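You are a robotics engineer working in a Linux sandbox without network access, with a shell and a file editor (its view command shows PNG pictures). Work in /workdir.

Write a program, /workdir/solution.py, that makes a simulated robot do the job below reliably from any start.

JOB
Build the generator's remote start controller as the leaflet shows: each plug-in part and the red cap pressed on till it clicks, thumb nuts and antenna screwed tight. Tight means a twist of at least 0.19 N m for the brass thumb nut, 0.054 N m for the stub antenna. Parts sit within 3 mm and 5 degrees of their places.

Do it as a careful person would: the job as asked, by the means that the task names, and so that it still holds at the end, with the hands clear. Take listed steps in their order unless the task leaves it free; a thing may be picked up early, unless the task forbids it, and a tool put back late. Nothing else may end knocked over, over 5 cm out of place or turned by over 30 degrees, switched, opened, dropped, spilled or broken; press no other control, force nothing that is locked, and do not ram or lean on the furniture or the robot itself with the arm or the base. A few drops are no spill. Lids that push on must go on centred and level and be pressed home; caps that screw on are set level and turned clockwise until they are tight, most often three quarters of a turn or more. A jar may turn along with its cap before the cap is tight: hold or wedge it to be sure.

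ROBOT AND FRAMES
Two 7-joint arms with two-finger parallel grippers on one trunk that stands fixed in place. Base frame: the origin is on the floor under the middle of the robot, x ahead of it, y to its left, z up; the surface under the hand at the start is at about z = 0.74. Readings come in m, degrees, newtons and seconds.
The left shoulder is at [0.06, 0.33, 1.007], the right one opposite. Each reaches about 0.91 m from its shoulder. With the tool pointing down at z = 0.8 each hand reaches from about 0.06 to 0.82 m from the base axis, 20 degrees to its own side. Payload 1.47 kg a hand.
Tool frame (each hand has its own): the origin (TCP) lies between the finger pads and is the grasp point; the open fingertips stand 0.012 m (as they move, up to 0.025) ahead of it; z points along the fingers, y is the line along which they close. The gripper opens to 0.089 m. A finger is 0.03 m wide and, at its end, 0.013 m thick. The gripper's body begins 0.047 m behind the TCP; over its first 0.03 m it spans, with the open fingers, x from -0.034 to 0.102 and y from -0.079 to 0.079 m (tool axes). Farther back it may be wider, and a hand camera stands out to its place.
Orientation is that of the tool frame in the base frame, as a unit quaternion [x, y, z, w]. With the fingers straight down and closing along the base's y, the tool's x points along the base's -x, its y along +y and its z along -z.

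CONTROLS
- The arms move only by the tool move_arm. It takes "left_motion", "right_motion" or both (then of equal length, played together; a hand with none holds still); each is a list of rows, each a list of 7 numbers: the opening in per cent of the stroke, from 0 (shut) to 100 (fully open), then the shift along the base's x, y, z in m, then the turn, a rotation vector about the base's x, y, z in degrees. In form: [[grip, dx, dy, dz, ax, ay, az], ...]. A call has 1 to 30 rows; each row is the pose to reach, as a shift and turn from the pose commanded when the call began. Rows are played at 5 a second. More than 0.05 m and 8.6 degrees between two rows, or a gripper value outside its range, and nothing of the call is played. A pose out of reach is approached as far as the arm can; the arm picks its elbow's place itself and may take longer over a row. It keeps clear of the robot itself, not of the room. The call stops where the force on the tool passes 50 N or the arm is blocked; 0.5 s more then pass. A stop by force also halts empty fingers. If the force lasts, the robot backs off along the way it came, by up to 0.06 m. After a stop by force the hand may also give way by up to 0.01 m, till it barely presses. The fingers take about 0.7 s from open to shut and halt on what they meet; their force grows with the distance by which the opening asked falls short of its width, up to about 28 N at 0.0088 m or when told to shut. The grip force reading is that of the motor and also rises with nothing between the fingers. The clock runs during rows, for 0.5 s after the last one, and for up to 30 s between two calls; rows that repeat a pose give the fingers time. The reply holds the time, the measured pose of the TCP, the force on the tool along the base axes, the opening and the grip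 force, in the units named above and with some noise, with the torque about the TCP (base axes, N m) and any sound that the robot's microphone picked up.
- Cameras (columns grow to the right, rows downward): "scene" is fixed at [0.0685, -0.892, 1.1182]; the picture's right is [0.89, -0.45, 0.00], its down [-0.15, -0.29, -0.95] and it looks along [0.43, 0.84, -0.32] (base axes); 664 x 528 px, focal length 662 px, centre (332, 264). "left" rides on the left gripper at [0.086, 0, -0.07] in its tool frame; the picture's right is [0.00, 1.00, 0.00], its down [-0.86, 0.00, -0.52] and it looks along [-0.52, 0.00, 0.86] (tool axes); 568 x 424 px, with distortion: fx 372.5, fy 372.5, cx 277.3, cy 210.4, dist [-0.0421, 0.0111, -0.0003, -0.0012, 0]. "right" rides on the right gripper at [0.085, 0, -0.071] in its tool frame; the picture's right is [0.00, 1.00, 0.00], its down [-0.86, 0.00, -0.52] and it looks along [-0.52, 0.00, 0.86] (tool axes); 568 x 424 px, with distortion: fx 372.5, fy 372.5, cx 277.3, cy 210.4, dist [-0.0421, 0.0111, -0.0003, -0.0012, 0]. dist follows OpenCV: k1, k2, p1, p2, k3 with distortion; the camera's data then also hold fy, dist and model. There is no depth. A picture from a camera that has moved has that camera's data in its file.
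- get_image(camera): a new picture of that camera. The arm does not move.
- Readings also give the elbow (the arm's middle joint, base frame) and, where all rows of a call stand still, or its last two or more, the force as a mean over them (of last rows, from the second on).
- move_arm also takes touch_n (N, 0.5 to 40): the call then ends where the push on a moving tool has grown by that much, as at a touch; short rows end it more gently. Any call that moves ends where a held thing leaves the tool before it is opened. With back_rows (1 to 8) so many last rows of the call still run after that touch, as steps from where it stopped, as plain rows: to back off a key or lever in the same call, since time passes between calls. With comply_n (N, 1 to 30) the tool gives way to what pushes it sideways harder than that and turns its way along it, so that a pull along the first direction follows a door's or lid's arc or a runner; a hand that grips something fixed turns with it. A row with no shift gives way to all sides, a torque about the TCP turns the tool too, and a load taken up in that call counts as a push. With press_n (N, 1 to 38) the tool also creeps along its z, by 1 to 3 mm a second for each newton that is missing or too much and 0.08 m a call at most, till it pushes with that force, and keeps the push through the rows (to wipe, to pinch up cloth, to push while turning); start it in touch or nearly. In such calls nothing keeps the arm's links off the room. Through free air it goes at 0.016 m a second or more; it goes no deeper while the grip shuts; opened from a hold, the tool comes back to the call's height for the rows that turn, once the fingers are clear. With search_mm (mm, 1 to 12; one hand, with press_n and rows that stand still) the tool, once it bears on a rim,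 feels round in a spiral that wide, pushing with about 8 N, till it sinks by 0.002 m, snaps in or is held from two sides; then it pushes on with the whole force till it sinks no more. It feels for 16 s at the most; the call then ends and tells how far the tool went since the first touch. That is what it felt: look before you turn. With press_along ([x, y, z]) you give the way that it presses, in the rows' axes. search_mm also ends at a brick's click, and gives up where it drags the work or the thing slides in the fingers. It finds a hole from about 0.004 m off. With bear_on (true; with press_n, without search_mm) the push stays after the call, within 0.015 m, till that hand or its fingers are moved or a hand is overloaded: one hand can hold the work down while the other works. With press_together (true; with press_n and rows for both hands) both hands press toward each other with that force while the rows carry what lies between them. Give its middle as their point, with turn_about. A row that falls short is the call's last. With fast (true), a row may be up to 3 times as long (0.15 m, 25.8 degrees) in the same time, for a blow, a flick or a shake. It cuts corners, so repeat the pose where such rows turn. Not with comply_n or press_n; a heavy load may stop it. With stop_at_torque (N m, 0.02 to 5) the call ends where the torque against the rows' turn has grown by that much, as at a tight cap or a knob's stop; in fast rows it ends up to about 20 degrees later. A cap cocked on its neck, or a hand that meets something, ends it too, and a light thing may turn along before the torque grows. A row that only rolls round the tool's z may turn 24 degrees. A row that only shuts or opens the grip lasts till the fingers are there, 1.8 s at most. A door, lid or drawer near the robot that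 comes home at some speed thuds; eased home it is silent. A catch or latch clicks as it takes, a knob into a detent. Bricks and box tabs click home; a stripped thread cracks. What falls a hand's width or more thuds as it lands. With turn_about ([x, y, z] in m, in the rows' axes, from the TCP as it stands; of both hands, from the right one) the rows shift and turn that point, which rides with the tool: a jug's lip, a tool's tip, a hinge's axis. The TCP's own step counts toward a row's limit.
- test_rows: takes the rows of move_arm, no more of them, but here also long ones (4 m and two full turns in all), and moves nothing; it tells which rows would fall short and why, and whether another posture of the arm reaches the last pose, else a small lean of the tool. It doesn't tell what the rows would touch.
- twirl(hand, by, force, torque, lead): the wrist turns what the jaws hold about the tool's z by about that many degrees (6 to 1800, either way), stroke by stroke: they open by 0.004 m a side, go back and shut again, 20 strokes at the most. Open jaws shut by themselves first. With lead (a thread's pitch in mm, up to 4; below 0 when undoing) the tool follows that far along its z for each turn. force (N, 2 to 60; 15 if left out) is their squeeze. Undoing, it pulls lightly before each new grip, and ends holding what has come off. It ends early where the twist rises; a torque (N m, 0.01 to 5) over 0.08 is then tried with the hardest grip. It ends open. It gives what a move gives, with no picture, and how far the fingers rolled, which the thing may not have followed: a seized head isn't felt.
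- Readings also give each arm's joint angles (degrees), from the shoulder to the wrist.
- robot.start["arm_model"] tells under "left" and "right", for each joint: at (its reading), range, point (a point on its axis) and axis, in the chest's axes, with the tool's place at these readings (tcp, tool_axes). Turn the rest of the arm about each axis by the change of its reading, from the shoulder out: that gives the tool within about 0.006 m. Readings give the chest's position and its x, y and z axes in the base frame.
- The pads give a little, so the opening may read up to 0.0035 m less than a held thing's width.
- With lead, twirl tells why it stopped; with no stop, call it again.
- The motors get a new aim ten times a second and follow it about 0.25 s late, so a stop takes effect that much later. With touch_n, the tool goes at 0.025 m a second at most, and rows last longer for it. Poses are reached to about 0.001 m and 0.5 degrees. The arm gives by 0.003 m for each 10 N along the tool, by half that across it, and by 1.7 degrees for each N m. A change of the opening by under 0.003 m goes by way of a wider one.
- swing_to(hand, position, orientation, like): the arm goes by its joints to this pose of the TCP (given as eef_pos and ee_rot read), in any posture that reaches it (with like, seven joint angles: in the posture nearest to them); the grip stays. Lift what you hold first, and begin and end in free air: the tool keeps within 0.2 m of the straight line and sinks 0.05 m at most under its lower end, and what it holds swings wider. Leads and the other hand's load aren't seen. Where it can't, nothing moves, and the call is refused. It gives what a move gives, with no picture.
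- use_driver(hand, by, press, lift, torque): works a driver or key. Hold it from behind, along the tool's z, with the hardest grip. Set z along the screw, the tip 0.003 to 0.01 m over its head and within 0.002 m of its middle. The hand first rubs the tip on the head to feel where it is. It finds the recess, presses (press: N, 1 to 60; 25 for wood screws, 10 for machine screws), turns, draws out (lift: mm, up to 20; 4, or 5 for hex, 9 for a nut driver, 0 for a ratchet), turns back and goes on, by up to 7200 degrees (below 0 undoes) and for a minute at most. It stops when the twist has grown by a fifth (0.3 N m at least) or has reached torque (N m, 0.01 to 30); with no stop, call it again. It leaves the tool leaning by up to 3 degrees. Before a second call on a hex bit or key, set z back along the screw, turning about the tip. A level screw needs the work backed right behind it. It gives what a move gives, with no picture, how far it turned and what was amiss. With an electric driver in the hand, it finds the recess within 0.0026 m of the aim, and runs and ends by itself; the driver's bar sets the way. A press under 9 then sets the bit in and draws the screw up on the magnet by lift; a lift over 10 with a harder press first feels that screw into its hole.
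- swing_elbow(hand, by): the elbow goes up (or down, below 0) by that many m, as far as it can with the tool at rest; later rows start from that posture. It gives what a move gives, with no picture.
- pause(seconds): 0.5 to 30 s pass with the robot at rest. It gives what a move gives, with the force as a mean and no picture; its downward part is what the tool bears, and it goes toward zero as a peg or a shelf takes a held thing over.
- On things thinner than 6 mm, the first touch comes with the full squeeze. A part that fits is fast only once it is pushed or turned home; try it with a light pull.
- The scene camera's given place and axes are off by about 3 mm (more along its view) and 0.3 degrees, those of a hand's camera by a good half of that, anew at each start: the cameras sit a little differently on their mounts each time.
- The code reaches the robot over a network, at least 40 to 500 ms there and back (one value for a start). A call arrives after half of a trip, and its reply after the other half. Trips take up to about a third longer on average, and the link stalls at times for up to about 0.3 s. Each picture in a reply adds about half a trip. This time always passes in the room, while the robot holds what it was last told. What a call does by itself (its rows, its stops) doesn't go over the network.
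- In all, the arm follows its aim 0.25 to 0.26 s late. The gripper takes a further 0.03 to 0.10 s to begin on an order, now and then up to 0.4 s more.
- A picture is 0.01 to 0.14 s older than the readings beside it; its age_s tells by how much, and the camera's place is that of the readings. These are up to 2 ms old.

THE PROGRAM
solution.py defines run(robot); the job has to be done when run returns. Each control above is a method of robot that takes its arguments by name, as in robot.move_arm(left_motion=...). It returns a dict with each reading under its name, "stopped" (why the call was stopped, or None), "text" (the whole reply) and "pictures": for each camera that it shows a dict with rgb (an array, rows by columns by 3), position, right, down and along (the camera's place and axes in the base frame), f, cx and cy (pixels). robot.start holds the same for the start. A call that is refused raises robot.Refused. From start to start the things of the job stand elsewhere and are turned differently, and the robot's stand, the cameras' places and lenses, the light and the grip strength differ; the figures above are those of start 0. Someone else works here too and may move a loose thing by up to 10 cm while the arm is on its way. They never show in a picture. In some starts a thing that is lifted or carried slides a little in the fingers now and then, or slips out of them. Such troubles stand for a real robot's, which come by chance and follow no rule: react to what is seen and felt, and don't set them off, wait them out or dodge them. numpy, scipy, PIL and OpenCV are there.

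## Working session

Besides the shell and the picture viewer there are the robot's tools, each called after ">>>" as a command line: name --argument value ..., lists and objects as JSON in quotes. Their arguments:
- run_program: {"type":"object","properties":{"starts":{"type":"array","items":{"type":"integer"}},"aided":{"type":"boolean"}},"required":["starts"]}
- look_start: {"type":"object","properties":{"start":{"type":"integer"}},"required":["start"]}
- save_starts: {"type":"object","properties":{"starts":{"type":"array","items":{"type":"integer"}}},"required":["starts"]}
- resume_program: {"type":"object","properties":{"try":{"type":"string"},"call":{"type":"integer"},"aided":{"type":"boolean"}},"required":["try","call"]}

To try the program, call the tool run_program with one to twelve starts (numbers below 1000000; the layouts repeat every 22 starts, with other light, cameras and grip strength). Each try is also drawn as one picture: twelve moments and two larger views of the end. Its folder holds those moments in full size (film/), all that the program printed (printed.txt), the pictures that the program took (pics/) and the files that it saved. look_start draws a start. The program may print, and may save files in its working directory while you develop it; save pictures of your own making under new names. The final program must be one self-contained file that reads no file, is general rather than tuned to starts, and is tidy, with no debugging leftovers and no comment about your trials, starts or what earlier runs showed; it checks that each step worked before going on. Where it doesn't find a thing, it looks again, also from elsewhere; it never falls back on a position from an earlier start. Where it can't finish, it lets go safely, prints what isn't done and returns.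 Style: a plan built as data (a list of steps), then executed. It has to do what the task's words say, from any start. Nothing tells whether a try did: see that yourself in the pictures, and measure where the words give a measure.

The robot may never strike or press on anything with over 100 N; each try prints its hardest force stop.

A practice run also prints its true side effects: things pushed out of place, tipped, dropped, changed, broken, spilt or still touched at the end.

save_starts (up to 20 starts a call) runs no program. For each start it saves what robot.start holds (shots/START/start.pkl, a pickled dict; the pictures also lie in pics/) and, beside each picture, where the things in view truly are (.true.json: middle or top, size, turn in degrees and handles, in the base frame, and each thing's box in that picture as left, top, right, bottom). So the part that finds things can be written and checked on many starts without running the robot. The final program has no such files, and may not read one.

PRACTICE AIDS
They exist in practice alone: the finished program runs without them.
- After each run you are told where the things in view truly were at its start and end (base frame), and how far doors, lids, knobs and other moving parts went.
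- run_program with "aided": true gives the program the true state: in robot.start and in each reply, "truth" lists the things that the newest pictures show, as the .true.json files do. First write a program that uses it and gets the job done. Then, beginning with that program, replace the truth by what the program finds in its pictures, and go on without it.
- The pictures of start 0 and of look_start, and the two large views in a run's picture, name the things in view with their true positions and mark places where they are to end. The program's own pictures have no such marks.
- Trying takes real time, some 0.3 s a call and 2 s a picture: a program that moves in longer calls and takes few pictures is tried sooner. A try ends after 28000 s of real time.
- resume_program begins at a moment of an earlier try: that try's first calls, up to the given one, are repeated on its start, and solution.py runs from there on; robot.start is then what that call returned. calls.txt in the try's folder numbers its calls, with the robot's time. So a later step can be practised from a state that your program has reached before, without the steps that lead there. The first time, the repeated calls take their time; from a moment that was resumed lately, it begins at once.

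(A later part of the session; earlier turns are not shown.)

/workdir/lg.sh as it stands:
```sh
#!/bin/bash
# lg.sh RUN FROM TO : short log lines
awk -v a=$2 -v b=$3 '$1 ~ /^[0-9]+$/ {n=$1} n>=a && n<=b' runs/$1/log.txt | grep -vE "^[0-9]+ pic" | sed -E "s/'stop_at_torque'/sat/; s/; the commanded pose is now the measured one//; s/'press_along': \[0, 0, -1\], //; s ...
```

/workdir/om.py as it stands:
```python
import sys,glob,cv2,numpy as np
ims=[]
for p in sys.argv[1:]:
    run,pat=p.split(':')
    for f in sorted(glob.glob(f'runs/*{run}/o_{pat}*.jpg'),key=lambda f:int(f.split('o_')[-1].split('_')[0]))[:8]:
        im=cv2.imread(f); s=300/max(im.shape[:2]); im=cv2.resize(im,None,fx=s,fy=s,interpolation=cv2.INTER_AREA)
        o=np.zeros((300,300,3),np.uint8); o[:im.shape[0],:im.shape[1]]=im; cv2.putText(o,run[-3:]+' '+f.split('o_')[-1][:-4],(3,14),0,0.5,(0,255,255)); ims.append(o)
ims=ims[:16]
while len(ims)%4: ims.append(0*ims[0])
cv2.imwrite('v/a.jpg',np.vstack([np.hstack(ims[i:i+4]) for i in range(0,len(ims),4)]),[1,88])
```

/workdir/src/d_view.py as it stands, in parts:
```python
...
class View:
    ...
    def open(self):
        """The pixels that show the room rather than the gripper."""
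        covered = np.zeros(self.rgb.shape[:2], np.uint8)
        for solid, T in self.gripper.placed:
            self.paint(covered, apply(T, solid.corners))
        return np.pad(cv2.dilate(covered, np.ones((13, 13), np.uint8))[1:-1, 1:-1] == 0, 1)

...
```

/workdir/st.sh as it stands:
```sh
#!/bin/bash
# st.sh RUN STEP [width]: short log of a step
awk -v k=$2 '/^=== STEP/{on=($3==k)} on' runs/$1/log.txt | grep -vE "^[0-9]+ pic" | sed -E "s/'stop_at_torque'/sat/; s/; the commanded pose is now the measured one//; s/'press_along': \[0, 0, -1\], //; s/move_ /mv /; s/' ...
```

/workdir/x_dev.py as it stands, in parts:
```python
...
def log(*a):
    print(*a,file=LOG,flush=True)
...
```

```bash
cd /workdir; ./st.sh 022_start140 16 200 | awk '/^ROLL/{on=1} on' | grep -E "twirl|sat|RISE|ROLL|REC" | sed -E 's/ p \[[^]]*\]//; s/\{by: 42 force: 15 torque: 0.27\}//; s/to: \[[^]]*\]//' | head -48 | cut -c1-150
```

```text
ROLL 114 46
1072 twirl r 2455.7  F [0.7 0.5 -0.2] T [0.01 -0.01 0.02] g 37.5 0 rolled: 42.0 strokes: 1
1074 mv r 2466.7 {sat: 0.1 n: 28 } F [-0.1 0.1 -0.6] T [0 -0.04 0.0] g 28.4 0.0
1076 mv r 2475.9 {sat: 0.1 n: 28 } F [0 1.3 0.0] T [-0.03 0.04 0.01] g 28.4 0.0
1078 mv r 2486.1 {sat: 0.1 n: 28 } F [-0.2 0.3 0.4] T [0 -0.04 0.0] g 28.4 0.1
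1080 mv r 2495.8 {sat: 0.1 n: 28 } F [0 0 -0.2] T [0.01 -0.01 -0.04] g 28.4 0.0
1082 mv r 2505.7 {sat: 0.1 n: 28 } F [-0.4 -0.7 0.6] T [0.02 0.04 0.0] g 28.4 0.1
1084 mv r 2514.9 {sat: 0.1 n: 28 } F [0.6 0.3 0.0] T [-0.02 0.02 0.03] g 28.4 0.1
1086 mv r 2525.0 {sat: 0.1 n: 28 } F [-0.4 -0.5 -0.2] T [-0.02 -0.03 0.01] g 28.4 0.1
1088 mv r 2534.8 {sat: 0.1 n: 28 } F [0.6 -0.7 0.5] T [0.01 0 0.01] g 28.4 0.1
1090 mv r 2544.3 {sat: 0.1 n: 28 } F [-0.5 -0.3 0.4] T [0.05 -0.02 -0.04] g 28.4 0.2
1092 mv r 2554.2 {sat: 0.1 n: 28 } F [-0.4 0.2 0.0] T [0.02 0 -0.01] g 28.9 0.0
1094 mv r 2563.3 {sat: 0.1 n: 28 } F [-0.5 0.8 -0.4] T [-0.01 0 0.02] g 28.9 0.0
1096 mv r 2571.7 {sat: 0.1 n: 28 } F [0 -0.7 0.8] T [-0.01 -0.05 0.03] g 24.9 12.8 STOP25: TORQ
1099 twirl r 2586.1  F [-0.2 0.2 0.2] T [-0.02 0.01 -0.03] g 37.9 0.1 rolled: 10 strokes: 2 ROSE
1102 twirl r 2601.0  F [-0.9 -0.1 -0.2] T [0.04 -0.02 -0.02] g 38.8 0 rolled: 18.0 strokes: 2 ROSE
1105 twirl r 2617.4  F [-0.3 0.4 0.0] T [-0.01 -0.03 0.01] g 38.0 0.1 rolled: 42.0 strokes: 2
1107 mv r 2620.7 {sat: 0.1 n: 28 } F [-1.1 1.7 0.7] T [0.01 0.05 -0.03] g 25.2 13.6 STOP4: TORQ
1110 twirl r 2629.5  F [-0.6 0.2 0.3] T [0.01 0.03 0.02] g 37.8 0 rolled: 42.0 strokes: 1
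1112 mv r 2632.7 {sat: 0.1 n: 28 } F [-0.2 -1.6 0.6] T [-0.06 -0.05 0.04] g 25.3 14.0 STOP4: TORQ
1115 twirl r 2641.7  F [-0.9 -0.4 0.1] T [0 -0.01 0.01] g 38.0 0.1 rolled: 42.0 strokes: 1
1117 mv r 2645.0 {sat: 0.1 n: 28 } F [-1.4 -0.4 0.7] T [-0.02 -0.05 -0.02] g 25.2 12.5 STOP4: TORQ
1120 twirl r 2654.0  F [-0.4 -1.3 -0.1] T [0.02 -0.01 -0.01] g 38.0 0 rolled: 42.0 strokes: 1
1122 mv r 2657.2 {sat: 0.1 n: 28 } F [0.8 -0.5 0.4] T [-0.04 -0.02 0.01] g 24.5 11.9 STOP3: TORQ
1125 twirl r 2673.7  F [-1.1 0 0.1] T [0 0 0.01] g 39.2 0 rolled: 42.0 strokes: 2
1127 mv r 2676.9 {sat: 0.1 n: 28 } F [-0.4 -0.4 -0.8] T [0 0.02 -0.03] g 24.8 12.2 STOP3: TORQ
1130 twirl r 2693.6  F [-0.4 0.1 -0.3] T [0.01 -0.05 0.01] g 38.0 0 rolled: 42.0 strokes: 2
1132 mv r 2696.9 {sat: 0.1 n: 28 } F [-0.2 0.4 -0.1] T [0.02 0 -0.04] g 25.2 12.9 STOP3: TORQ
1135 twirl r 2712.4  F [0.6 0.3 -0.1] T [0.03 0.01 0.04] g 38.9 0 rolled: 18.0 strokes: 2 ROSE
1138 twirl r 2728.8  F [-0.7 -0.1 0.7] T [0.05 -0.03 0.01] g 38.1 0 rolled: 42.0 strokes: 2
1140 mv r 2731.9 {sat: 0.1 n: 28 } F [0.5 0.6 0.8] T [0 0 -0.08] g 25.1 13.9 STOP3: TORQ
1143 twirl r 2746.5  F [0 -0.1 -0.5] T [-0.03 -0.01 0.02] g 39.0 0 rolled: 18.0 strokes: 2 ROSE
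1146 twirl r 2761.2  F [-0.1 0 0.0] T [-0.03 0.01 0.02] g 37.9 0 rolled: 18.0 strokes: 2 ROSE
1149 twirl r 2777.3  F [0.4 0.4 -0.7] T [-0.01 0.01 0.0] g 37.8 0.1 rolled: 42.0 strokes: 2
1151 mv r 2780 {sat: 0.1 n: 28 } F [0.6 0.7 0.3] T [0.01 -0.07 -0.01] g 24.8 12.6 STOP3: TORQ
1154 twirl r 2796.7  F [0 -0.4 0.5] T [-0.01 0.04 0.01] g 38.0 0 rolled: 42.0 strokes: 2
1156 mv r 2799.2 {sat: 0.1 n: 28 } F [-1.2 0.1 -0.5] T [-0.01 -0.02 -0.02] g 25.2 12.8 STOP4: TORQ
1159 twirl r 2808.6  F [1.0 0.1 -0.5] T [-0.03 -0.03 -0.02] g 38.4 0.1 rolled: 42.0 strokes: 1
1161 mv r 2811.9 {sat: 0.1 n: 28 } F [-0.7 -1.1 0.2] T [0 -0.02 0.04] g 24.9 13.6 STOP3: TORQ
1164 twirl r 2821.8  F [-0.4 0.2 -0.3] T [-0.02 0 0.04] g 38.2 0.2 rolled: 42.0 strokes: 1
1166 mv r 2825.1 {sat: 0.1 n: 28 } F [0.7 -0.7 0.0] T [0.02 -0.08 -0.04] g 25.2 14.0 STOP3: TORQ
1169 twirl r 2839.2  F [-0.8 1.0 0.3] T [0.01 -0.01 -0.01] g 37.8 0.1 rolled: 18.0 strokes: 2 ROSE
1172 twirl r 2848.2  F [-0.5 0.3 0.0] T [0.01 -0.02 -0.04] g 38.5 0 rolled: 42.0 strokes: 1
1174 mv r 2851.2 {sat: 0.1 n: 28 } F [-0.8 1.0 0.7] T [-0.01 0.04 -0.05] g 25.2 14.8 STOP3: TORQ
RECOVER the nut did not get tight
RISE 2.0 1 527 1.0 0.57 
ROLL 114 46
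1187 twirl r 2878.2  F [0 0.1 0.3] T [-0.02 0.01 -0.02] g 38.3 0.1 rolled: 42.0 strokes: 2
```

```bash
cd /workdir; ./st.sh 022_start140 18 200 | grep -vE "^[0-9]+ (swing|mv [lr] [0-9.]+ \{n: 1 to: \[[0-9]+ 0 0 0)" | cut -c1-200 | head -44
```

```text
=== STEP 18 red mushroom cap cpu 505
INSPECT red mushroom cap at [501.0 340 752.0] tilt 0 moved 0.7 support 0.56 cpu 5 TRUTH d [0.1 -0.2 0.1] tilt 0/0 yaw -3/-83
TAKE red mushroom cap left tilt 0 0 firm 1.69 slack 0.006 width 0.038 goal [450.35 24.67 833.0] 0
THERE True 1113 3.4 0.5 TRUTH d [0.1 -0.2 0.1] tilt 0/0 yaw -3/-83
1422 mv l 3443.1 {n: 2 to: [56 -0.6 1.1 -25.1 0 0 0.1]} p [499.6 340.1 786.5] F [-0.5 0.2 0.0] T [-0.02 -0.02 -0.02] g 50.5 0.1
1423 mv l 3443.8 {n: 1 to: [56 1.5 -0.4 1.4 0 -0.2 0.2]} p [502.2 340.3 789.0] F [0.2 -1.3 -0.7] T [-0.01 -0.02 0.0] g 50.5 0.0
1424 mv l 3444.6 {n: 1 to: [56 -1.1 -0.6 -1.1 0 0 -0.3]} p [500.3 339.7 787.8] F [-0.7 -0.6 0.4] T [0.01 -0.02 -0.03] g 50.5 0.0
1425 mv l 3446.0 {touch_n: 5 n: 4 to: [56 0.8 0 -19.9 0 -0.2 0.2]} p [502.1 339.1 767.9] F [0.3 -0.4 0.2] T [-0.01 0.01 0.01] g 50.5 0.0
1427 mv l 3449.3 {touch_n: 15 n: 2 to: [0 0 0 45.0 0 0 0.0]} p [501.1 339.1 813.2] F [-0.3 1.2 0.2] T [0 0 0.0] g 37.4 28.0
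1429 mv l 3455.5 {n: 2 to: [0 -0.2 0.5 -12.0 0 0.2 0.0]} p [450.4 26.1 886.0] F [0.1 -0.6 0.1] T [0 -0.01 0.02] g 28.3 21.3
HOLD [-0.1 -0.1 0 -0.1 0.8 0.0] 846 -2.2 -0.02 TRUTH d [-2.2 -1.0 -45.9] tilt 1/3 yaw -165/23
1431 mv l 3457.8 {n: 2 to: [0 0.1 -1.5 -12.0 0.3 -1.3 0.0]} p [450.1 23.4 873.9] F [-0.2 -0.5 -1.1] T [0.02 0.01 -0.01] g 28.3 21.2
1432 mv l 3458.6 {n: 1 to: [0 0.5 1.5 0 -0.3 0.4 -0.1]} p [452.1 25.3 873.9] F [0.8 -0.2 0.3] T [0.05 0.01 0.01] g 28.3 21.2
1433 mv l 3459.3 {n: 1 to: [0 -1.5 -0.4 0 0.2 -0.3 -0.1]} p [449.5 24.0 873.4] F [0.4 0.1 0.6] T [-0.02 0.01 0.01] g 28.3 20.8
1434 mv l 3461.3 {touch_n: 3.5 n: 6 to: [0 1.1 0.9 -15.5 -0.2 0.4 -0.1]} p [451.5 24.8 862.4] F [0.2 0.4 0.2] T [0 0.04 0.01] g 28.3 21.6 STOP6: TOUCH; 
HEIGHT 1.5 off [ 0.7 -0.1]
HEIGHT 1.5 off [ 0.7 -0.1]
1435 mv l 3462.9 {press_n: 15 n: 5 to: [0 0 0 0 0 0 0.0]} p [451.6 24.7 862.1] F [-4.5 2.5 15.4] T [0.06 0.18 -0.02] g 28.3 21.3
1436 mv l 3464.4 {press_n: 22 n: 5 to: [0 0 0 0 0 0 0.0]} p [451.6 24.6 862.0] F [-6.6 6.6 21.7] T [0.15 0.18 0.03] g 28.3 21.3
RELEASE red mushroom cap [451.36 24.34 834.09 0.09 -0.18 -165.33]
1438 mv l 3467.8 {n: 3 to: [36 0 0 45.0 0 0 0.0]} p [450.4 26.3 896.6] F [0.6 0.1 -0.4] T [-0.01 0.04 -0.04] g 32.1 0.3
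RISE None 1 998 -2.3 0.01 TRUTH d [-0.6 -4.3 -64.9] tilt 0/18 yaw -165/23
RISE None 2 2124 -2.4 0.04 TRUTH d [-18.6 -16.3 -103.9] tilt 0/19 yaw -165/-120
RECOVER the red mushroom cap is not where it was
1446 mv l 3480.3 {n: 3 to: [36 0 0 45.0 0 0 0.0]} p [466.5 41.7 981.0] F [-0.5 0.4 0.1] T [-0.01 0.01 0.01] g 32.1 0.4
RECOVER no red mushroom cap was found
1551 mv l 3764.9 {n: 3 to: [36 0 0 45.0 0 0 0.0]} p [572.0 30.8 966.4] F [0.4 -0.5 0.2] T [0.01 0.05 0.0] g 32.1 0.8
RECOVER no red mushroom cap was found
1644 mv l 3956.6 {n: 3 to: [36 0 0 45.0 0 0 0.0]} p [570.5 31.0 965.3] F [-0.9 0 -1.4] T [0 -0.01 -0.02] g 32.1 0.2
RECOVER no red mushroom cap was found
1737 mv l 4135.8 {n: 3 to: [36 0 0 45.0 0 0 0.0]} p [571.2 29.4 966.8] F [0.3 -0.2 0.3] T [0.01 0.04 -0.02] g 32.1 0.5
GAVE UP no red mushroom cap was found
RECOVER None
1830 mv l 4312.3 {n: 3 to: [36 0 0 45.0 0 0 0.0]} p [570.3 29.9 965.2] F [-0.5 -0.7 -0.2] T [-0.04 0 -0.02] g 32.1 0.5
```

```bash
cd /workdir; python3 - <<'EOF'
import re,glob,collections
rows=[]
for f in sorted(glob.glob('runs/022_*/log.txt')):
    name=None;n=0
    for l in open(f):
        if l.startswith('TAKE'): name=l[5:].split(' tilt')[0]; g0=None
        m=re.match(r'(\d+) .* g ([-\d.]+)',l)
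        if m:
            n=m[1]; g=float(m[2])
            if "'touch_n': 15" in l: g0=g
        m=re.match(r'HOLD (\[.*?\]) (\d+) ([-\d.]+) ([-\d.]+) ?(.*)',l)
        if m: rows.append((float(m[4]),float(m[3]),int(m[2]),f[-12:-8],n,name,round(g-g0,1),m[1],m[5][:48]))
print(len(rows))
for r in sorted(rows)[:14]: print(*r)
print('gap changes')
for r in sorted(rows,key=lambda r:-abs(r[6]))[:6]: print(*r)
EOF
grep -E "'n': [235], 'to': \[[0-9]+, 0.0, 0.0, 0.0" runs/02[34]_start0/log.txt | grep -v press | sed -E 's/.* F /F /' | head -12
```

```text
165
-0.02 -2.2 846 t140 1429 red mushroom cap left -9.1 [-0.1, -0.1, -0.0, -0.1, 0.8, 0.0] TRUTH d [-2.2, -1.0, -45.9] tilt 1/3 yaw -165/23
0.14 1.0 7730 t140 1022 clear cover right 0.0 [0.2, 0.2, -0.4, 0.2, -0.2, 0.0] TRUTH d [-0.2, 0.3, -0.4] tilt 0/0 yaw -90/-90
0.15 0.9 7683 t140 967 clear cover right 0.0 [-0.1, -0.0, -0.1, -0.0, 0.0, -0.0] TRUTH d [3.7, -0.5, -1.5] tilt 0/3 yaw -90/-89
0.15 1.0 7730 t141 844 clear cover right 0.0 [-0.2, -0.1, 0.0, -0.1, -0.1, -0.3] TRUTH d [0.4, 0.0, -0.2] tilt 0/0 yaw -89/-89
0.16 0.9 7683 t140 958 clear cover right 0.0 [0.1, -0.0, 0.1, -0.0, 0.2, 0.0] TRUTH d [4.0, -0.5, -1.0] tilt 0/3 yaw -90/-90
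0.19 0.9 7683 t140 956 clear cover right 0.0 [-3.2, -0.2, 0.6, -0.2, -3.3, 0.7] TRUTH d [3.2, 0.0, -0.9] tilt 3/0 yaw -91/-90
0.19 1.2 734 t141 358 yellow blade fuse right 0.0 [0.1, -0.1, 0.0, -0.3, -0.1, 0.2] TRUTH d [0.1, 2.4, -0.6] tilt 87/78 yaw -79/-69
0.2 0.5 7585 t140 986 clear cover right 0.0 [-0.2, 0.1, -0.0, 0.0, 0.1, -0.1] TRUTH d [5.3, -0.1, -2.0] tilt 0/4 yaw -96/-95
0.2 0.9 7585 t140 976 clear cover right 0.0 [-2.7, 0.2, 0.2, 0.4, -3.1, 0.6] TRUTH d [6.6, 0.3, -2.1] tilt 3/3 yaw -91/-90
0.24 0.9 7736 2211 239 clear cover left 0.0 [-0.6, -0.1, -0.3, 0.2, -0.1, -0.1] TRUTH d [-0.2, -0.1, 0.2] tilt 0/1 yaw -90/-90
0.25 0.8 7921 t138 746 clear cover right 0.0 [0.0, 0.1, 0.1, 0.0, -0.2, -0.2] TRUTH d [-0.3, 0.5, -0.9] tilt 0/1 yaw -89/-89
0.25 0.9 7585 t140 978 clear cover right 0.0 [-0.2, 0.3, 0.1, 0.2, -0.1, 0.1] TRUTH d [6.4, 0.5, -1.9] tilt 0/6 yaw -90/-89
0.27 0.8 7567 t139 954 clear cover left 0.0 [0.1, -0.1, -0.0, 0.0, -0.1, -0.1] TRUTH d [-0.9, -0.6, -0.3] tilt 0/0 yaw -90/-90
0.27 1.7 637 2211 808 stub antenna right 0.0 [0.5, -0.0, 0.2, 0.4, -0.6, -0.0] TRUTH d [0.4, -1.2, -0.5] tilt 1/1 yaw 120/-10
gap changes
-0.02 -2.2 846 t140 1429 red mushroom cap left -9.1 [-0.1, -0.1, -0.0, -0.1, 0.8, 0.0] TRUTH d [-2.2, -1.0, -45.9] tilt 1/3 yaw -165/23
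0.57 2.7 504 t138 88 brass thumb nut right -0.8 [-0.0, 0.3, 0.9, 0.8, -0.9, 0.7] 
0.54 0.5 610 t138 700 cube relay right -0.6 [-2.5, 0.3, 2.5, -0.1, -1.7, -0.1] TRUTH d [0.3, -0.1, -3.0] tilt 2/0 yaw 60/-121
0.39 2.4 457 t140 615 orange terminal block right -0.6 [-1.7, 0.3, 0.7, 0.2, 1.4, -0.6] TRUTH d [-0.4, 1.9, -0.2] tilt 1/1 yaw -90/-90
0.46 3.1 518 t140 912 brass thumb nut right -0.4 [-0.6, -0.1, -0.9, 0.8, -7.7, 0.5] 
0.62 1.4 525 t141 884 brass thumb nut left -0.2 [-1.4, 0.0, 0.7, -1.0, -12.5, -0.1] 
F [-2.8, -5.4, 13.5] T [-0.07, 0.21, 0.03] g 0.0 22.5
F [-0.1, -0.1, 1.1] T [0.0, 0.01, 0.02] g 0.1 22.9
F [-1.0, 0.5, -0.2] T [0.0, 0.02, 0.02] g 0.0 22.7
F [0.0, 0.1, -1.0] T [-0.02, -0.04, -0.05] g 3.9 0.0
F [-0.6, -0.8, 0.4] T [-0.01, -0.01, -0.03] g 0.0 22.7
F [-9.5, -2.7, 21.3] T [-0.04, 0.13, -0.19] g 0.0 24.9
F [-5.3, 2.4, 16.6] T [0.04, 0.2, -0.06] g 0.0 22.9
F [-6.7, 1.7, 21.6] T [0.0, 0.27, -0.09] g 0.0 22.2
```

```bash
cd /workdir; for r in 140 141 2211; do echo "#### $r"; ./st.sh 022_start$r 19 200 | grep -vE "^[0-9]+ (swing|mv [lr] [0-9.]+ \{n:)" | sed -E 's/ T \[[^]]*\]//' | cut -c1-175 | head -34; done
```

```text
#### 140
=== STEP 19 stub antenna cpu 776
INSPECT stub antenna at [705.0 361.0 800.0] tilt 0 moved 10.4 support 0.49 cpu 3 TRUTH d [-0.1 -0.4 0.5] tilt 0/0 yaw 10/-87
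TAKE stub antenna left tilt 0 0 firm 1.69 slack 0.006 width 0.01 goal [544.32 -130.96 830.8] 0
THERE True 586 2.8 0.31 TRUTH d [-0.1 -0.4 0.5] tilt 0/0 yaw 10/-87
1841 mv l 4333.6 {touch_n: 6 n: 3 to: [25 0.9 1.1 -40 0.2 0.5 -0.1]} p [705.9 360.5 859.9] F [0.2 0.5 1.3] g 32.9 20.2 STOP2: TOUCH; 
1842 mv l 4334.8 {touch_n: 5 n: 10 to: [25 -1.0 0.1 -45.5 -0.2 0.4 -0.2]} p [706.4 360.2 860.1] F [-0.3 -0.7 1.3] g 32.9 20.5 STOP3: TOUCH; 
RECOVER the fingers met something on their way down to the stub antenna
INSPECT stub antenna at [705.0 361.0 800.0] tilt 0 moved 0.2 support 0.48 cpu 3 TRUTH d [-0.3 -0.5 0.5] tilt 0/0 yaw -0/-87
TAKE stub antenna left tilt 0 0 firm 1.69 slack 0.006 width 0.01 goal [544.32 -130.96 830.8] 0
THERE True 586 3.1 0.35 TRUTH d [-0.3 -0.5 0.5] tilt 0/0 yaw -0/-87
1853 mv l 4358.2 {touch_n: 6 n: 3 to: [25 0.9 1.3 -42.8 0 0.3 0.1]} p [705.8 361.4 862.8] F [0 -0.7 1.0] g 27.3 10.7 STOP2: TOUCH; 
1854 mv l 4359.3 {touch_n: 5 n: 10 to: [25 -1.1 -0.9 -48.4 -0.1 0 0.0]} p [705.1 361.2 862.8] F [-0.3 -0.9 0.5] g 26.9 11.2 STOP3: TOUCH; 
RECOVER the fingers met something on their way down to the stub antenna
INSPECT stub antenna at [704.0 361.0 800.0] tilt 0 moved 0.7 support 0.47 cpu 3 TRUTH d [-1.0 -0.4 0.5] tilt 0/0 yaw 11/-87
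TAKE stub antenna left tilt 0 0 firm 1.69 slack 0.006 width 0.01 goal [544.32 -130.96 830.8] 0
THERE True 586 3.1 0.23 TRUTH d [-1.0 -0.4 0.5] tilt 0/0 yaw 11/-87
1865 mv l 4382.5 {touch_n: 6 n: 2 to: [25 0.8 1.5 -39.6 0 0 0.1]} p [705.4 361.5 863.4] F [-0.3 -0.3 1.0] g 27.1 10 STOP2: TOUCH; 
1866 mv l 4383.6 {touch_n: 5 n: 10 to: [25 -1.4 -0.9 -49.0 0.1 0.3 0.1]} p [705.2 361.2 863.4] F [-1.8 0.3 -0.4] g 27.1 10.9 STOP3: TOUCH; 
RECOVER the fingers met something on their way down to the stub antenna
INSPECT stub antenna at [705.0 361.0 800.0] tilt 0 moved 1.2 support 0.36 cpu 4 TRUTH d [0 0.2 0.5] tilt 0/0 yaw 1/-87
TAKE stub antenna left tilt 0 0 firm 1.69 slack 0.006 width 0.01 goal [544.32 -130.96 830.8] 0
THERE False 586 2.8 0.1 TRUTH d [0 0.2 0.5] tilt 0/0 yaw 1/-87
RECOVER the stub antenna is not where it was
INSPECT stub antenna at [704.0 361.0 800.0] tilt 0 moved 0.4 support 0.44 cpu 6 TRUTH d [-0.8 -0.2 0.5] tilt 0/0 yaw 1/-87
TAKE stub antenna left tilt 0 0 firm 1.69 slack 0.006 width 0.01 goal [544.32 -130.96 830.8] 0
THERE True 586 3.2 0.38 TRUTH d [-0.8 -0.2 0.5] tilt 0/0 yaw 1/-87
1893 mv l 4450.4 {touch_n: 6 n: 2 to: [25 1.5 -0.3 -39.8 0.2 0.1 0.2]} p [704.8 361.1 863.4] F [0.6 -0.4 0.3] g 27.1 10.3 STOP2: TOUCH; 
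1894 mv l 4451.4 {touch_n: 5 n: 10 to: [25 -0.6 -0.3 -49.0 -0.4 0.4 -0.3]} p [704.9 361.6 863.3] F [0.2 0.4 0.5] g 27.1 10.7 STOP2: TOUCH; 
GAVE UP the fingers met something on their way down to the stub antenna
RECOVER None
RECOVER None
#### 141
=== STEP 19 stub antenna cpu 549
INSPECT stub antenna at [839.0 -95.0 746.0] tilt 92.6 moved 65.4 support 0.35 cpu 3 TRUTH d [163.9 -370.2 -53.9] tilt 93/0 yaw 93/-90
RECOVER the stub antenna cannot be gripped where it lies
INSPECT stub antenna at [839.0 -89.0 746.0] tilt 92.6 moved 6.6 support 0.35 cpu 3 TRUTH d [164.3 -363.7 -53.9] tilt 93/0 yaw 93/-90
RECOVER the stub antenna cannot be gripped where it lies
INSPECT stub antenna at [839.0 -101.0 746.0] tilt 92.6 moved 12.2 support 0.33 cpu 3 TRUTH d [164.4 -375.9 -53.9] tilt 93/0 yaw 93/-90
RECOVER the stub antenna cannot be gripped where it lies
INSPECT stub antenna at [839.0 -109.0 746.0] tilt 92.6 moved 8.6 support 0.36 cpu 3 TRUTH d [164.2 -384.4 -53.9] tilt 93/0 yaw 94/-90
RECOVER the stub antenna cannot be gripped where it lies
INSPECT stub antenna at [839.0 -120 746.0] tilt 92.6 moved 10.6 support 0.35 cpu 4 TRUTH d [164.2 -395.0 -53.9] tilt 93/0 yaw 92/-90
GAVE UP the stub antenna cannot be gripped where it lies
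RECOVER None
RECOVER None
#### 2211
=== STEP 19 stub antenna cpu 348
INSPECT stub antenna at [724.0 383.0 800.0] tilt 0 moved 0.7 support 0.52 cpu 9 TRUTH d [0.8 0.3 0.5] tilt 0/0 yaw 2/-77
TAKE stub antenna left tilt 0 0 firm 1.69 slack 0.006 width 0.01 goal [596.65 -80.05 830.8] 0
THERE True 586 3.2 0.45 TRUTH d [0.8 0.3 0.5] tilt 0/0 yaw 2/-77
713 mv l 2008.6 {touch_n: 6 n: 3 to: [25 -0.9 0.2 -41.9 0 0.2 0.4]} p [722.2 383.9 833.9] F [-0.5 0.1 1.0] g 22.1 0.0
714 mv l 2009.4 {touch_n: 6 n: 1 to: [25 1.6 -0.6 0.5 -0.1 0.1 -0.1]} p [723.6 383.0 834.8] F [-0.8 -0.2 -0.5] g 22.1 0.0
715 mv l 2010.9 {touch_n: 5 n: 5 to: [25 0.2 0.3 -20.4 -0.1 0.1 -0.1]} p [724.4 382.8 815.0] F [0.4 0 1.0] g 22.1 0.1
717 mv l 2014.3 {touch_n: 15 n: 2 to: [0 0 0 45.0 0 0 0.0]} p [724.6 383.3 859.0] F [0.8 0.4 0.3] g 9.9 28.1
HOLD [0.4 0.3 2.5 0.4 -5.5 0.1] 648 2.0 0.33 TRUTH d [1.5 -1.5 -2.4] tilt 5/1 yaw 120/-110
HOLD [0.3 0 0.1 0 -0.6 -0.0] 648 2.5 0.36 TRUTH d [1.2 -1.8 -2.4] tilt 1/6 yaw 120/-110
726 mv l 2025.9 {touch_n: 3.5 n: 6 to: [0 -0.5 0.2 -15.7 0.1 0.4 -0.1]} p [595.7 -78.1 896.5] F [0.2 -0.8 0.5] g 9.9 27.9 STOP5: TOUCH; 
HEIGHT 6.0 off [-0.4  0.1]
HEIGHT 6.0 off [-0.4  0.1]
727 twirl l 2044.7 {by: 720 force: 15 torque: 0.085 lead: 0.7} p [595.2 -79.3 894.5] F [0.3 -0.4 0.6] g 0.1 22.8 rolled: 150 strokes: 2 stopped: the grip shut on nothing
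RELEASE stub antenna [594.18 -82.9 834.87 2.15 3.63 149.43]
RISE None 1 323 -1.3 0.14 TRUTH d [-114.4 51.9 127.3] tilt 0/93 yaw 120/-132
RISE None 2 1134 -1.6 0.04 TRUTH d [-114.4 51.9 127.3] tilt 0/93 yaw 120/-132
RECOVER the stub antenna is not where it was
INSPECT stub antenna at [708.0 -131.0 746.0] tilt 92.6 moved 3.3 support 0.5 cpu 6 TRUTH d [-2.6 0.6 0.1] tilt 93/93 yaw -20/-132
TAKE stub antenna right tilt 3 3 firm 1.19 slack 0.006 width 0.01 goal [561.36 -240.72 768.0] 93
THERE True 845 3.7 0.41 TRUTH d [-2.6 0.6 0.1] tilt 93/93 yaw -20/-132
757 mv r 2111.6 {touch_n: 5 n: 4 to: [25 0.3 -0.2 -17.6 0.1 0.3 -0.0]} p [701.6 -129.5 768.3] F [-0.3 -0.4 0.2] g 22.1 0.1
759 mv r 2115.1 {touch_n: 15 n: 2 to: [0 0 0 45.0 0 0 0.0]} p [702.1 -128.9 813.9] F [0.2 0.2 -0.6] g 9.5 28.0
HOLD [1.4 -0.6 1.9 0.3 0.5 -0.2] 793 3.1 0.43 TRUTH d [-0.9 -0.9 -1.9] tilt 93/93 yaw -158/-82
762 mv r 2120.9 {touch_n: 2 n: 10 to: [0 -1.4 0.8 -37.9 -0.3 0.5 0.2]} p [513.5 -256.7 788.5] F [0.2 0.8 0.7] g 9.5 28.1 STOP10: TOUCH; 
RELEASE stub antenna [561.1 -238.73 766.25 16.39 -91.71 15.54]
INSPECT stub antenna at [524.0 -253.0 766.0] tilt 92.6 moved 3.0 support 0.58 cpu 4 TRUTH d [0.6 -0.4 0.3] tilt 93/93 yaw 21/-85
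TAKE stub antenna right tilt 43 50 firm 0.41 slack 0.006 width 0.01 goal [521.46 -255.24 760.0] 0
THERE True 896 3.5 0.45 TRUTH d [0.6 -0.4 0.3] tilt 93/93 yaw 21/-85
775 mv r 2154.8 {touch_n: 5 n: 4 to: [25 0 0.3 -16.5 0 -0.2 0.3]} p [506.4 -259.3 791.0] F [-0.4 -0.4 0.0] g 21.3 0.0
777 mv r 2158.2 {touch_n: 15 n: 2 to: [0 0 0 45.0 0 0 0.0]} p [506.4 -259.3 836.3] F [0 0.5 -1.0] g 8.9 28.2
HOLD [-1.0 -0.3 1.1 1.2 -4.9 0.7] 890 3.8 0.38 TRUTH d [-1.1 -0.5 -0.7] tilt 5/0 yaw 39/32
787 mv r 2170.1 {touch_n: 2 n: 10 to: [0 -2.0 0.6 -36.6 3.1 -3.9 1.1]} p [539.5 -237.9 821.2] F [0.2 -0.4 0.5] g 8.9 27.9 STOP10: TOUCH; 
RELEASE stub antenna [519.9 -254.92 759.7 -0.37 0.61 39.72]
```

```bash
cd /workdir; for r in 139 142 2211; do echo "#### $r"; ./st.sh 022_start$r 19 300 | awk -v s=$([ $r = 2211 ] && echo 790 || echo 0) '$1~/^[0-9]+$/{n=$1} n>=s' | grep -E "^(HOLD|HEIGHT|RISE|ROLL|TWIST|RECOVER|GAVE)|twirl|search_mm|touch_n: 3.5" | sed -E 's/ T \[[^]]*\]//; s/ to: \[[^]]*\]//' | cut -c1-200 | head -32; done; python3 om.py '022_start141:*insp*' >/dev/null 2>&1; ls runs/022_start141/o_* | tail -3
```

```text
#### 139
HOLD [0.9 0 0.4 0.9 -0.6 0.0] 637 1.3 0.38 TRUTH d [-0.8 0.3 -0.0] tilt 1/1 yaw 120/-138
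1253 mv l 3386.6 {touch_n: 3.5 n: 6} p [595.6 -79.6 889.2] F [0.9 0.2 0.1] g 10.3 22.8 stops so far: 1 the hardest at 50 N STOP6: TOUCH; 
HEIGHT 2.1 off [1.1 0.3]
HEIGHT 2.1 off [1.1 0.3]
1254 twirl l 3434.9 {by: 720 force: 15 torque: 0.085 lead: 0.7} p [596.0 -79.8 887.9] F [0.1 -0.1 0.4] g 15.8 0 stops so far: 1 the hardest at 50 N rolled: 720 strokes: 6
RISE None 1 510 1.2 0.14 TRUTH d [-1.5 -0.6 -0.7] tilt 0/0 yaw 120/-141
RISE 0 2 1280 3.5 0.49 TRUTH d [-1.5 -0.6 -0.7] tilt 0/0 yaw 120/-141
ROLL 53 138
1272 twirl l 3490.5 {by: 1500 force: 15 torque: 0.085 lead: 0.7} p [595.6 -79.6 910.4] F [0.5 0.1 0.2] g 14.9 0 stops so far: 1 the hardest at 50 N rolled: 350 strokes: 4 ROSE
1275 twirl l 3508.1 {by: 1500 force: 15 torque: 0.085 lead: 0.7} p [595.1 -80.9 910.6] F [0.4 -0.2 0.3] g 14.9 0 stops so far: 1 the hardest at 50 N rolled: 2.0 strokes: 2 ROSE
TWIST True
RISE -1.0 1 559 3.2 0.46 TRUTH d [-1.5 -0.6 -1.7] tilt 0/0 yaw 120/-132
RECOVER None
#### 142
HOLD [-0.2 0.3 0.2 0.6 1.0 0.2] 634 1.2 0.33 TRUTH d [-1.8 1.0 -0.1] tilt 1/1 yaw 120/-129
966 mv l 2329.9 {touch_n: 3.5 n: 6} p [545.6 -79.6 893.3] F [-0.2 0.1 -0.3] g 10.2 28.5 STOP5: TOUCH; 
HEIGHT 5.9 off [ 0.7 -0. ]
HEIGHT 5.9 off [ 0.7 -0. ]
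967 twirl l 2376.9 {by: 720 force: 15 torque: 0.085 lead: 0.7} p [545.5 -80.8 893.9] F [0.5 -0.2 0.0] g 16.4 0 rolled: 720 strokes: 6
RISE None 1 510 1.1 0.22 TRUTH d [-0.4 0.3 -1.7] tilt 0/0 yaw 120/-123
RISE 0.5 2 1215 3.5 0.39 TRUTH d [-0.4 0.3 -1.2] tilt 0/0 yaw 120/-123
ROLL 51 138
986 twirl l 2437.7 {by: 1500 force: 15 torque: 0.085 lead: 0.7} p [544.8 -79.9 909.8] F [-0.5 0.3 -0.1] g 14.9 0.1 rolled: 505.0 strokes: 5 ROSE
989 twirl l 2452.9 {by: 1500 force: 15 torque: 0.085 lead: 0.7} p [544.2 -80.7 910.7] F [-1.2 -1.0 0.5] g 14.9 0.1 rolled: 2.0 strokes: 2 ROSE
TWIST True
RISE 0 1 559 3.0 0.41 TRUTH d [-0.4 0.3 -0.7] tilt 0/0 yaw 120/75
RECOVER None
#### 2211
HOLD [0.5 0 0.2 0.4 -0.6 -0.0] 637 1.7 0.27 TRUTH d [0.4 -1.2 -0.5] tilt 1/1 yaw 120/-10
812 mv r 2210.5 {touch_n: 3.5 n: 6} p [596.2 -79.7 889.6] F [-0.4 -0.3 0.6] g 10 27.8 STOP6: TOUCH; 
HEIGHT 2.1 off [-0.1 -0.3]
HEIGHT 2.1 off [-0.1 -0.3]
813 twirl r 2257.5 {by: 720 force: 15 torque: 0.085 lead: 0.7} p [596.2 -79.5 888.2] F [-0.2 0.6 0.3] g 15.5 0 rolled: 720 strokes: 5
RISE 11.5 1 669 3.4 0.29 TRUTH d [0.6 -0.1 10.8] tilt 0/0 yaw 120/-10
ROLL 15 138
827 twirl r 2304.8 {by: 1500 force: 15 torque: 0.085 lead: 0.7} p [596.0 -79.5 909.4] F [0.4 -0.2 0.0] g 14.4 0.2 rolled: 334.0 strokes: 5 ROSE
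830 twirl r 2316.7 {by: 1500 force: 15 torque: 0.085 lead: 0.7} p [595.9 -79.3 910.3] F [0.1 0.3 0.9] g 14.4 0.1 rolled: 1.0 strokes: 2 ROSE
TWIST True
RISE 7.0 1 602 3.4 0.25 TRUTH d [0.6 -0.1 6.3] tilt 0/0 yaw 120/-10
RECOVER the stub antenna did not get tight
RISE 6.5 1 602 3.4 0.28 TRUTH d [0.6 -0.1 5.8] tilt 0/0 yaw 120/-10
ROLL 15 138
RECOVER the fingers met something on their way down to the stub antenna
RISE 0.5 1 487 3.5 0.28 TRUTH d [0.6 -0.1 -0.2] tilt 0/0 yaw 120/-10
ROLL 15 138
851 twirl r 2348.2 {by: 1500 force: 15 torque: 0.085 lead: 0.7} p [596.2 -79.7 910.8] F [-0.4 0.6 -0.3] g 14.4 0 rolled: 17.0 strokes: 2 ROSE
854 twirl r 2361.1 {by: 1500 force: 15 torque: 0.085 lead: 0.7} p [596.5 -79.6 910.5] F [-0.1 0.1 -0.1] g 14.4 0.1 rolled: 2.0 strokes: 2 ROSE
TWIST True
RISE 3.0 1 602 3.6 0.38 TRUTH d [0.6 -0.1 2.3] tilt 0/0 yaw 120/-10
RECOVER the stub antenna did not get tight
RISE 2.5 1 602 3.7 0.42 TRUTH d [0.6 -0.1 1.8] tilt 0/0 yaw 120/-10
ROLL 15 138
867 twirl r 2383.7 {by: 1500 force: 15 torque: 0.085 lead: 0.7} p [596.0 -79.6 909.8] F [-0.2 -0.9 -0.4] g 14.4 0.1 rolled: 2.0 strokes: 2 ROSE
TWIST True
RISE 4.5 1 597 3.6 0.32 TRUTH d [0.6 -0.1 3.8] tilt 0/0 yaw 120/-10
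GAVE UP the stub antenna did not get tight
RECOVER None
RECOVER None
runs/022_start141/o_965_rise.jpg
runs/022_start141/o_988_rise.jpg
runs/022_start141/o_990_rise.jpg
```

```bash
cd /workdir; ./lg.sh 022_start2211 832 842 190; grep -n "THING" runs/022_start141/log.txt | cut -d' ' -f2- | tr '\n' ';' | cut -c1-900; ls runs/022_start141/o_*insp* | sort -t_ -k3 -n | tail -4; python3 om.py '022_start141:116[0-9]_insp*' '022_start141:117[0-9]_insp*'
```

```text
832 mv r 2318.6 {n: 3 to: [17 0 0 45.0 0 0 0.0]} p [595.5 -79.7 955.2] F [0.4 0.1 0.8] T [0 -0.01 0.02] g 14.4 0.0
RISE 7.0 1 602 3.4 0.25 TRUTH d [0.6 -0.1 6.3] tilt 0/0 yaw 120/-10
RECOVER the stub antenna did not get tight
RISE 6.5 1 602 3.4 0.28 TRUTH d [0.6 -0.1 5.8] tilt 0/0 yaw 120/-10
ROLL 15 138
835 mv r 2320.7 {n: 1 to: [17 0 0 0 0 0 0.0]} p [595.6 -79.7 954.8] F [0.3 0.2 0.3] T [0 -0.02 0.0] g 14.4 0.1
836 mv r 2321.7 {n: 1 to: [17 0 0 30 0 0 0.0]} p [595.0 -79.9 984.5] F [0.8 0.8 0.0] T [-0.03 -0.01 0.01] g 14.4 0.1
837 swing r 2322.8  p [596.8 -80.3 985.6] F [0.4 -1.5 -0.5] T [0.01 0.01 0.01] g 14.4 0.2
838 mv r 2323.7 {n: 1 to: [17 -0.2 0.2 -29.9 0 0.1 0.0]} p [596.4 -81.3 956.2] F [0 -0.5 0.4] T [-0.03 -0.01 0.0] g 14.4 0.1
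839 mv r 2324.5 {n: 1 to: [17 0.2 1.2 -5.0 0 0 0.1]} p [596.6 -80.5 950.9] F [0.1 -0.3 -0.6] T [-0.02 0.01 -0.02] g 14.4 0.0
840 mv r 2326.8 {touch_n: 5 n: 9 to: [17 0 0.4 -40.2 0 0 0.1]} p [595.0 -78.0 910.2] F [0 0.7 -0.1] T [-0.01 -0.01 0.03] g 14.4 0.1
841 mv r 2327.6 {n: 1 to: [17 0 0 0 0 0 0.0]} p [595.3 -78.0 911.0] F [-0.2 0.1 0.7] T [0 -0.02 -0.01] g 14.4 0.1
842 mv r 2328.8 {n: 3 to: [17 0 0 45.0 0 0 0.0]} p [595.9 -77.7 955.6] F [-0.5 -0.2 0.1] T [0 0.02 -0.01] g 14.4 0.1
RECOVER the fingers met something on their way down to the stub antenna
base [495.0, -100.0, 762.0] 0;circuit board [453.0, 269.0, 755.0] 0;clear cover [735.0, -74.0, 785.0] 0;leaflet [948.0, -101.0, 872.0] 0;tray [510.0, -426.0, 751.0] 0;peg board [645.0, 225.0, 753.0] 0;yellow blade fuse [624.0, -274.0, 744.0] 87;green terminal block [646.0, -427.0, 748.0] 90;green blade fuse [463.0, -295.0, 744.0] 87;red mushroom cap [691.0, 142.0, 770.0] 0;red timer module [554.0, -574.0, 750.0] 0;red blade fuse [657.0, -297.0, 744.0] 87;blue wireless module [649.0, -482.0, 750.0] 0;blue blade fuse [776.0, -274.0, 743.0] 87;orange terminal block [432.0, -301.0, 753.0] 0;brass thumb nut [506.0, 13.0, 765.0] 0;brass thumb nut [765.0, 292.0, 747.0] 0;brass thumb nut [731.0, 222.0, 747.0] 0;cube relay [704.0, -390.0, 751.0] 90;cube relay [363.0, -415.0, 760.0] 0;cube relay [464.0, -227.0, 772.0] 0;cube relay [499.0, -582.0, 754.0] 90;stub antenna [831.0, -75.0, 746.0] 93;bra
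runs/022_start141/o_1167_insp0.jpg
runs/022_start141/o_1171_insp0.jpg
runs/022_start141/o_1175_insp0.jpg
runs/022_start141/o_1179_insp0.jpg
```

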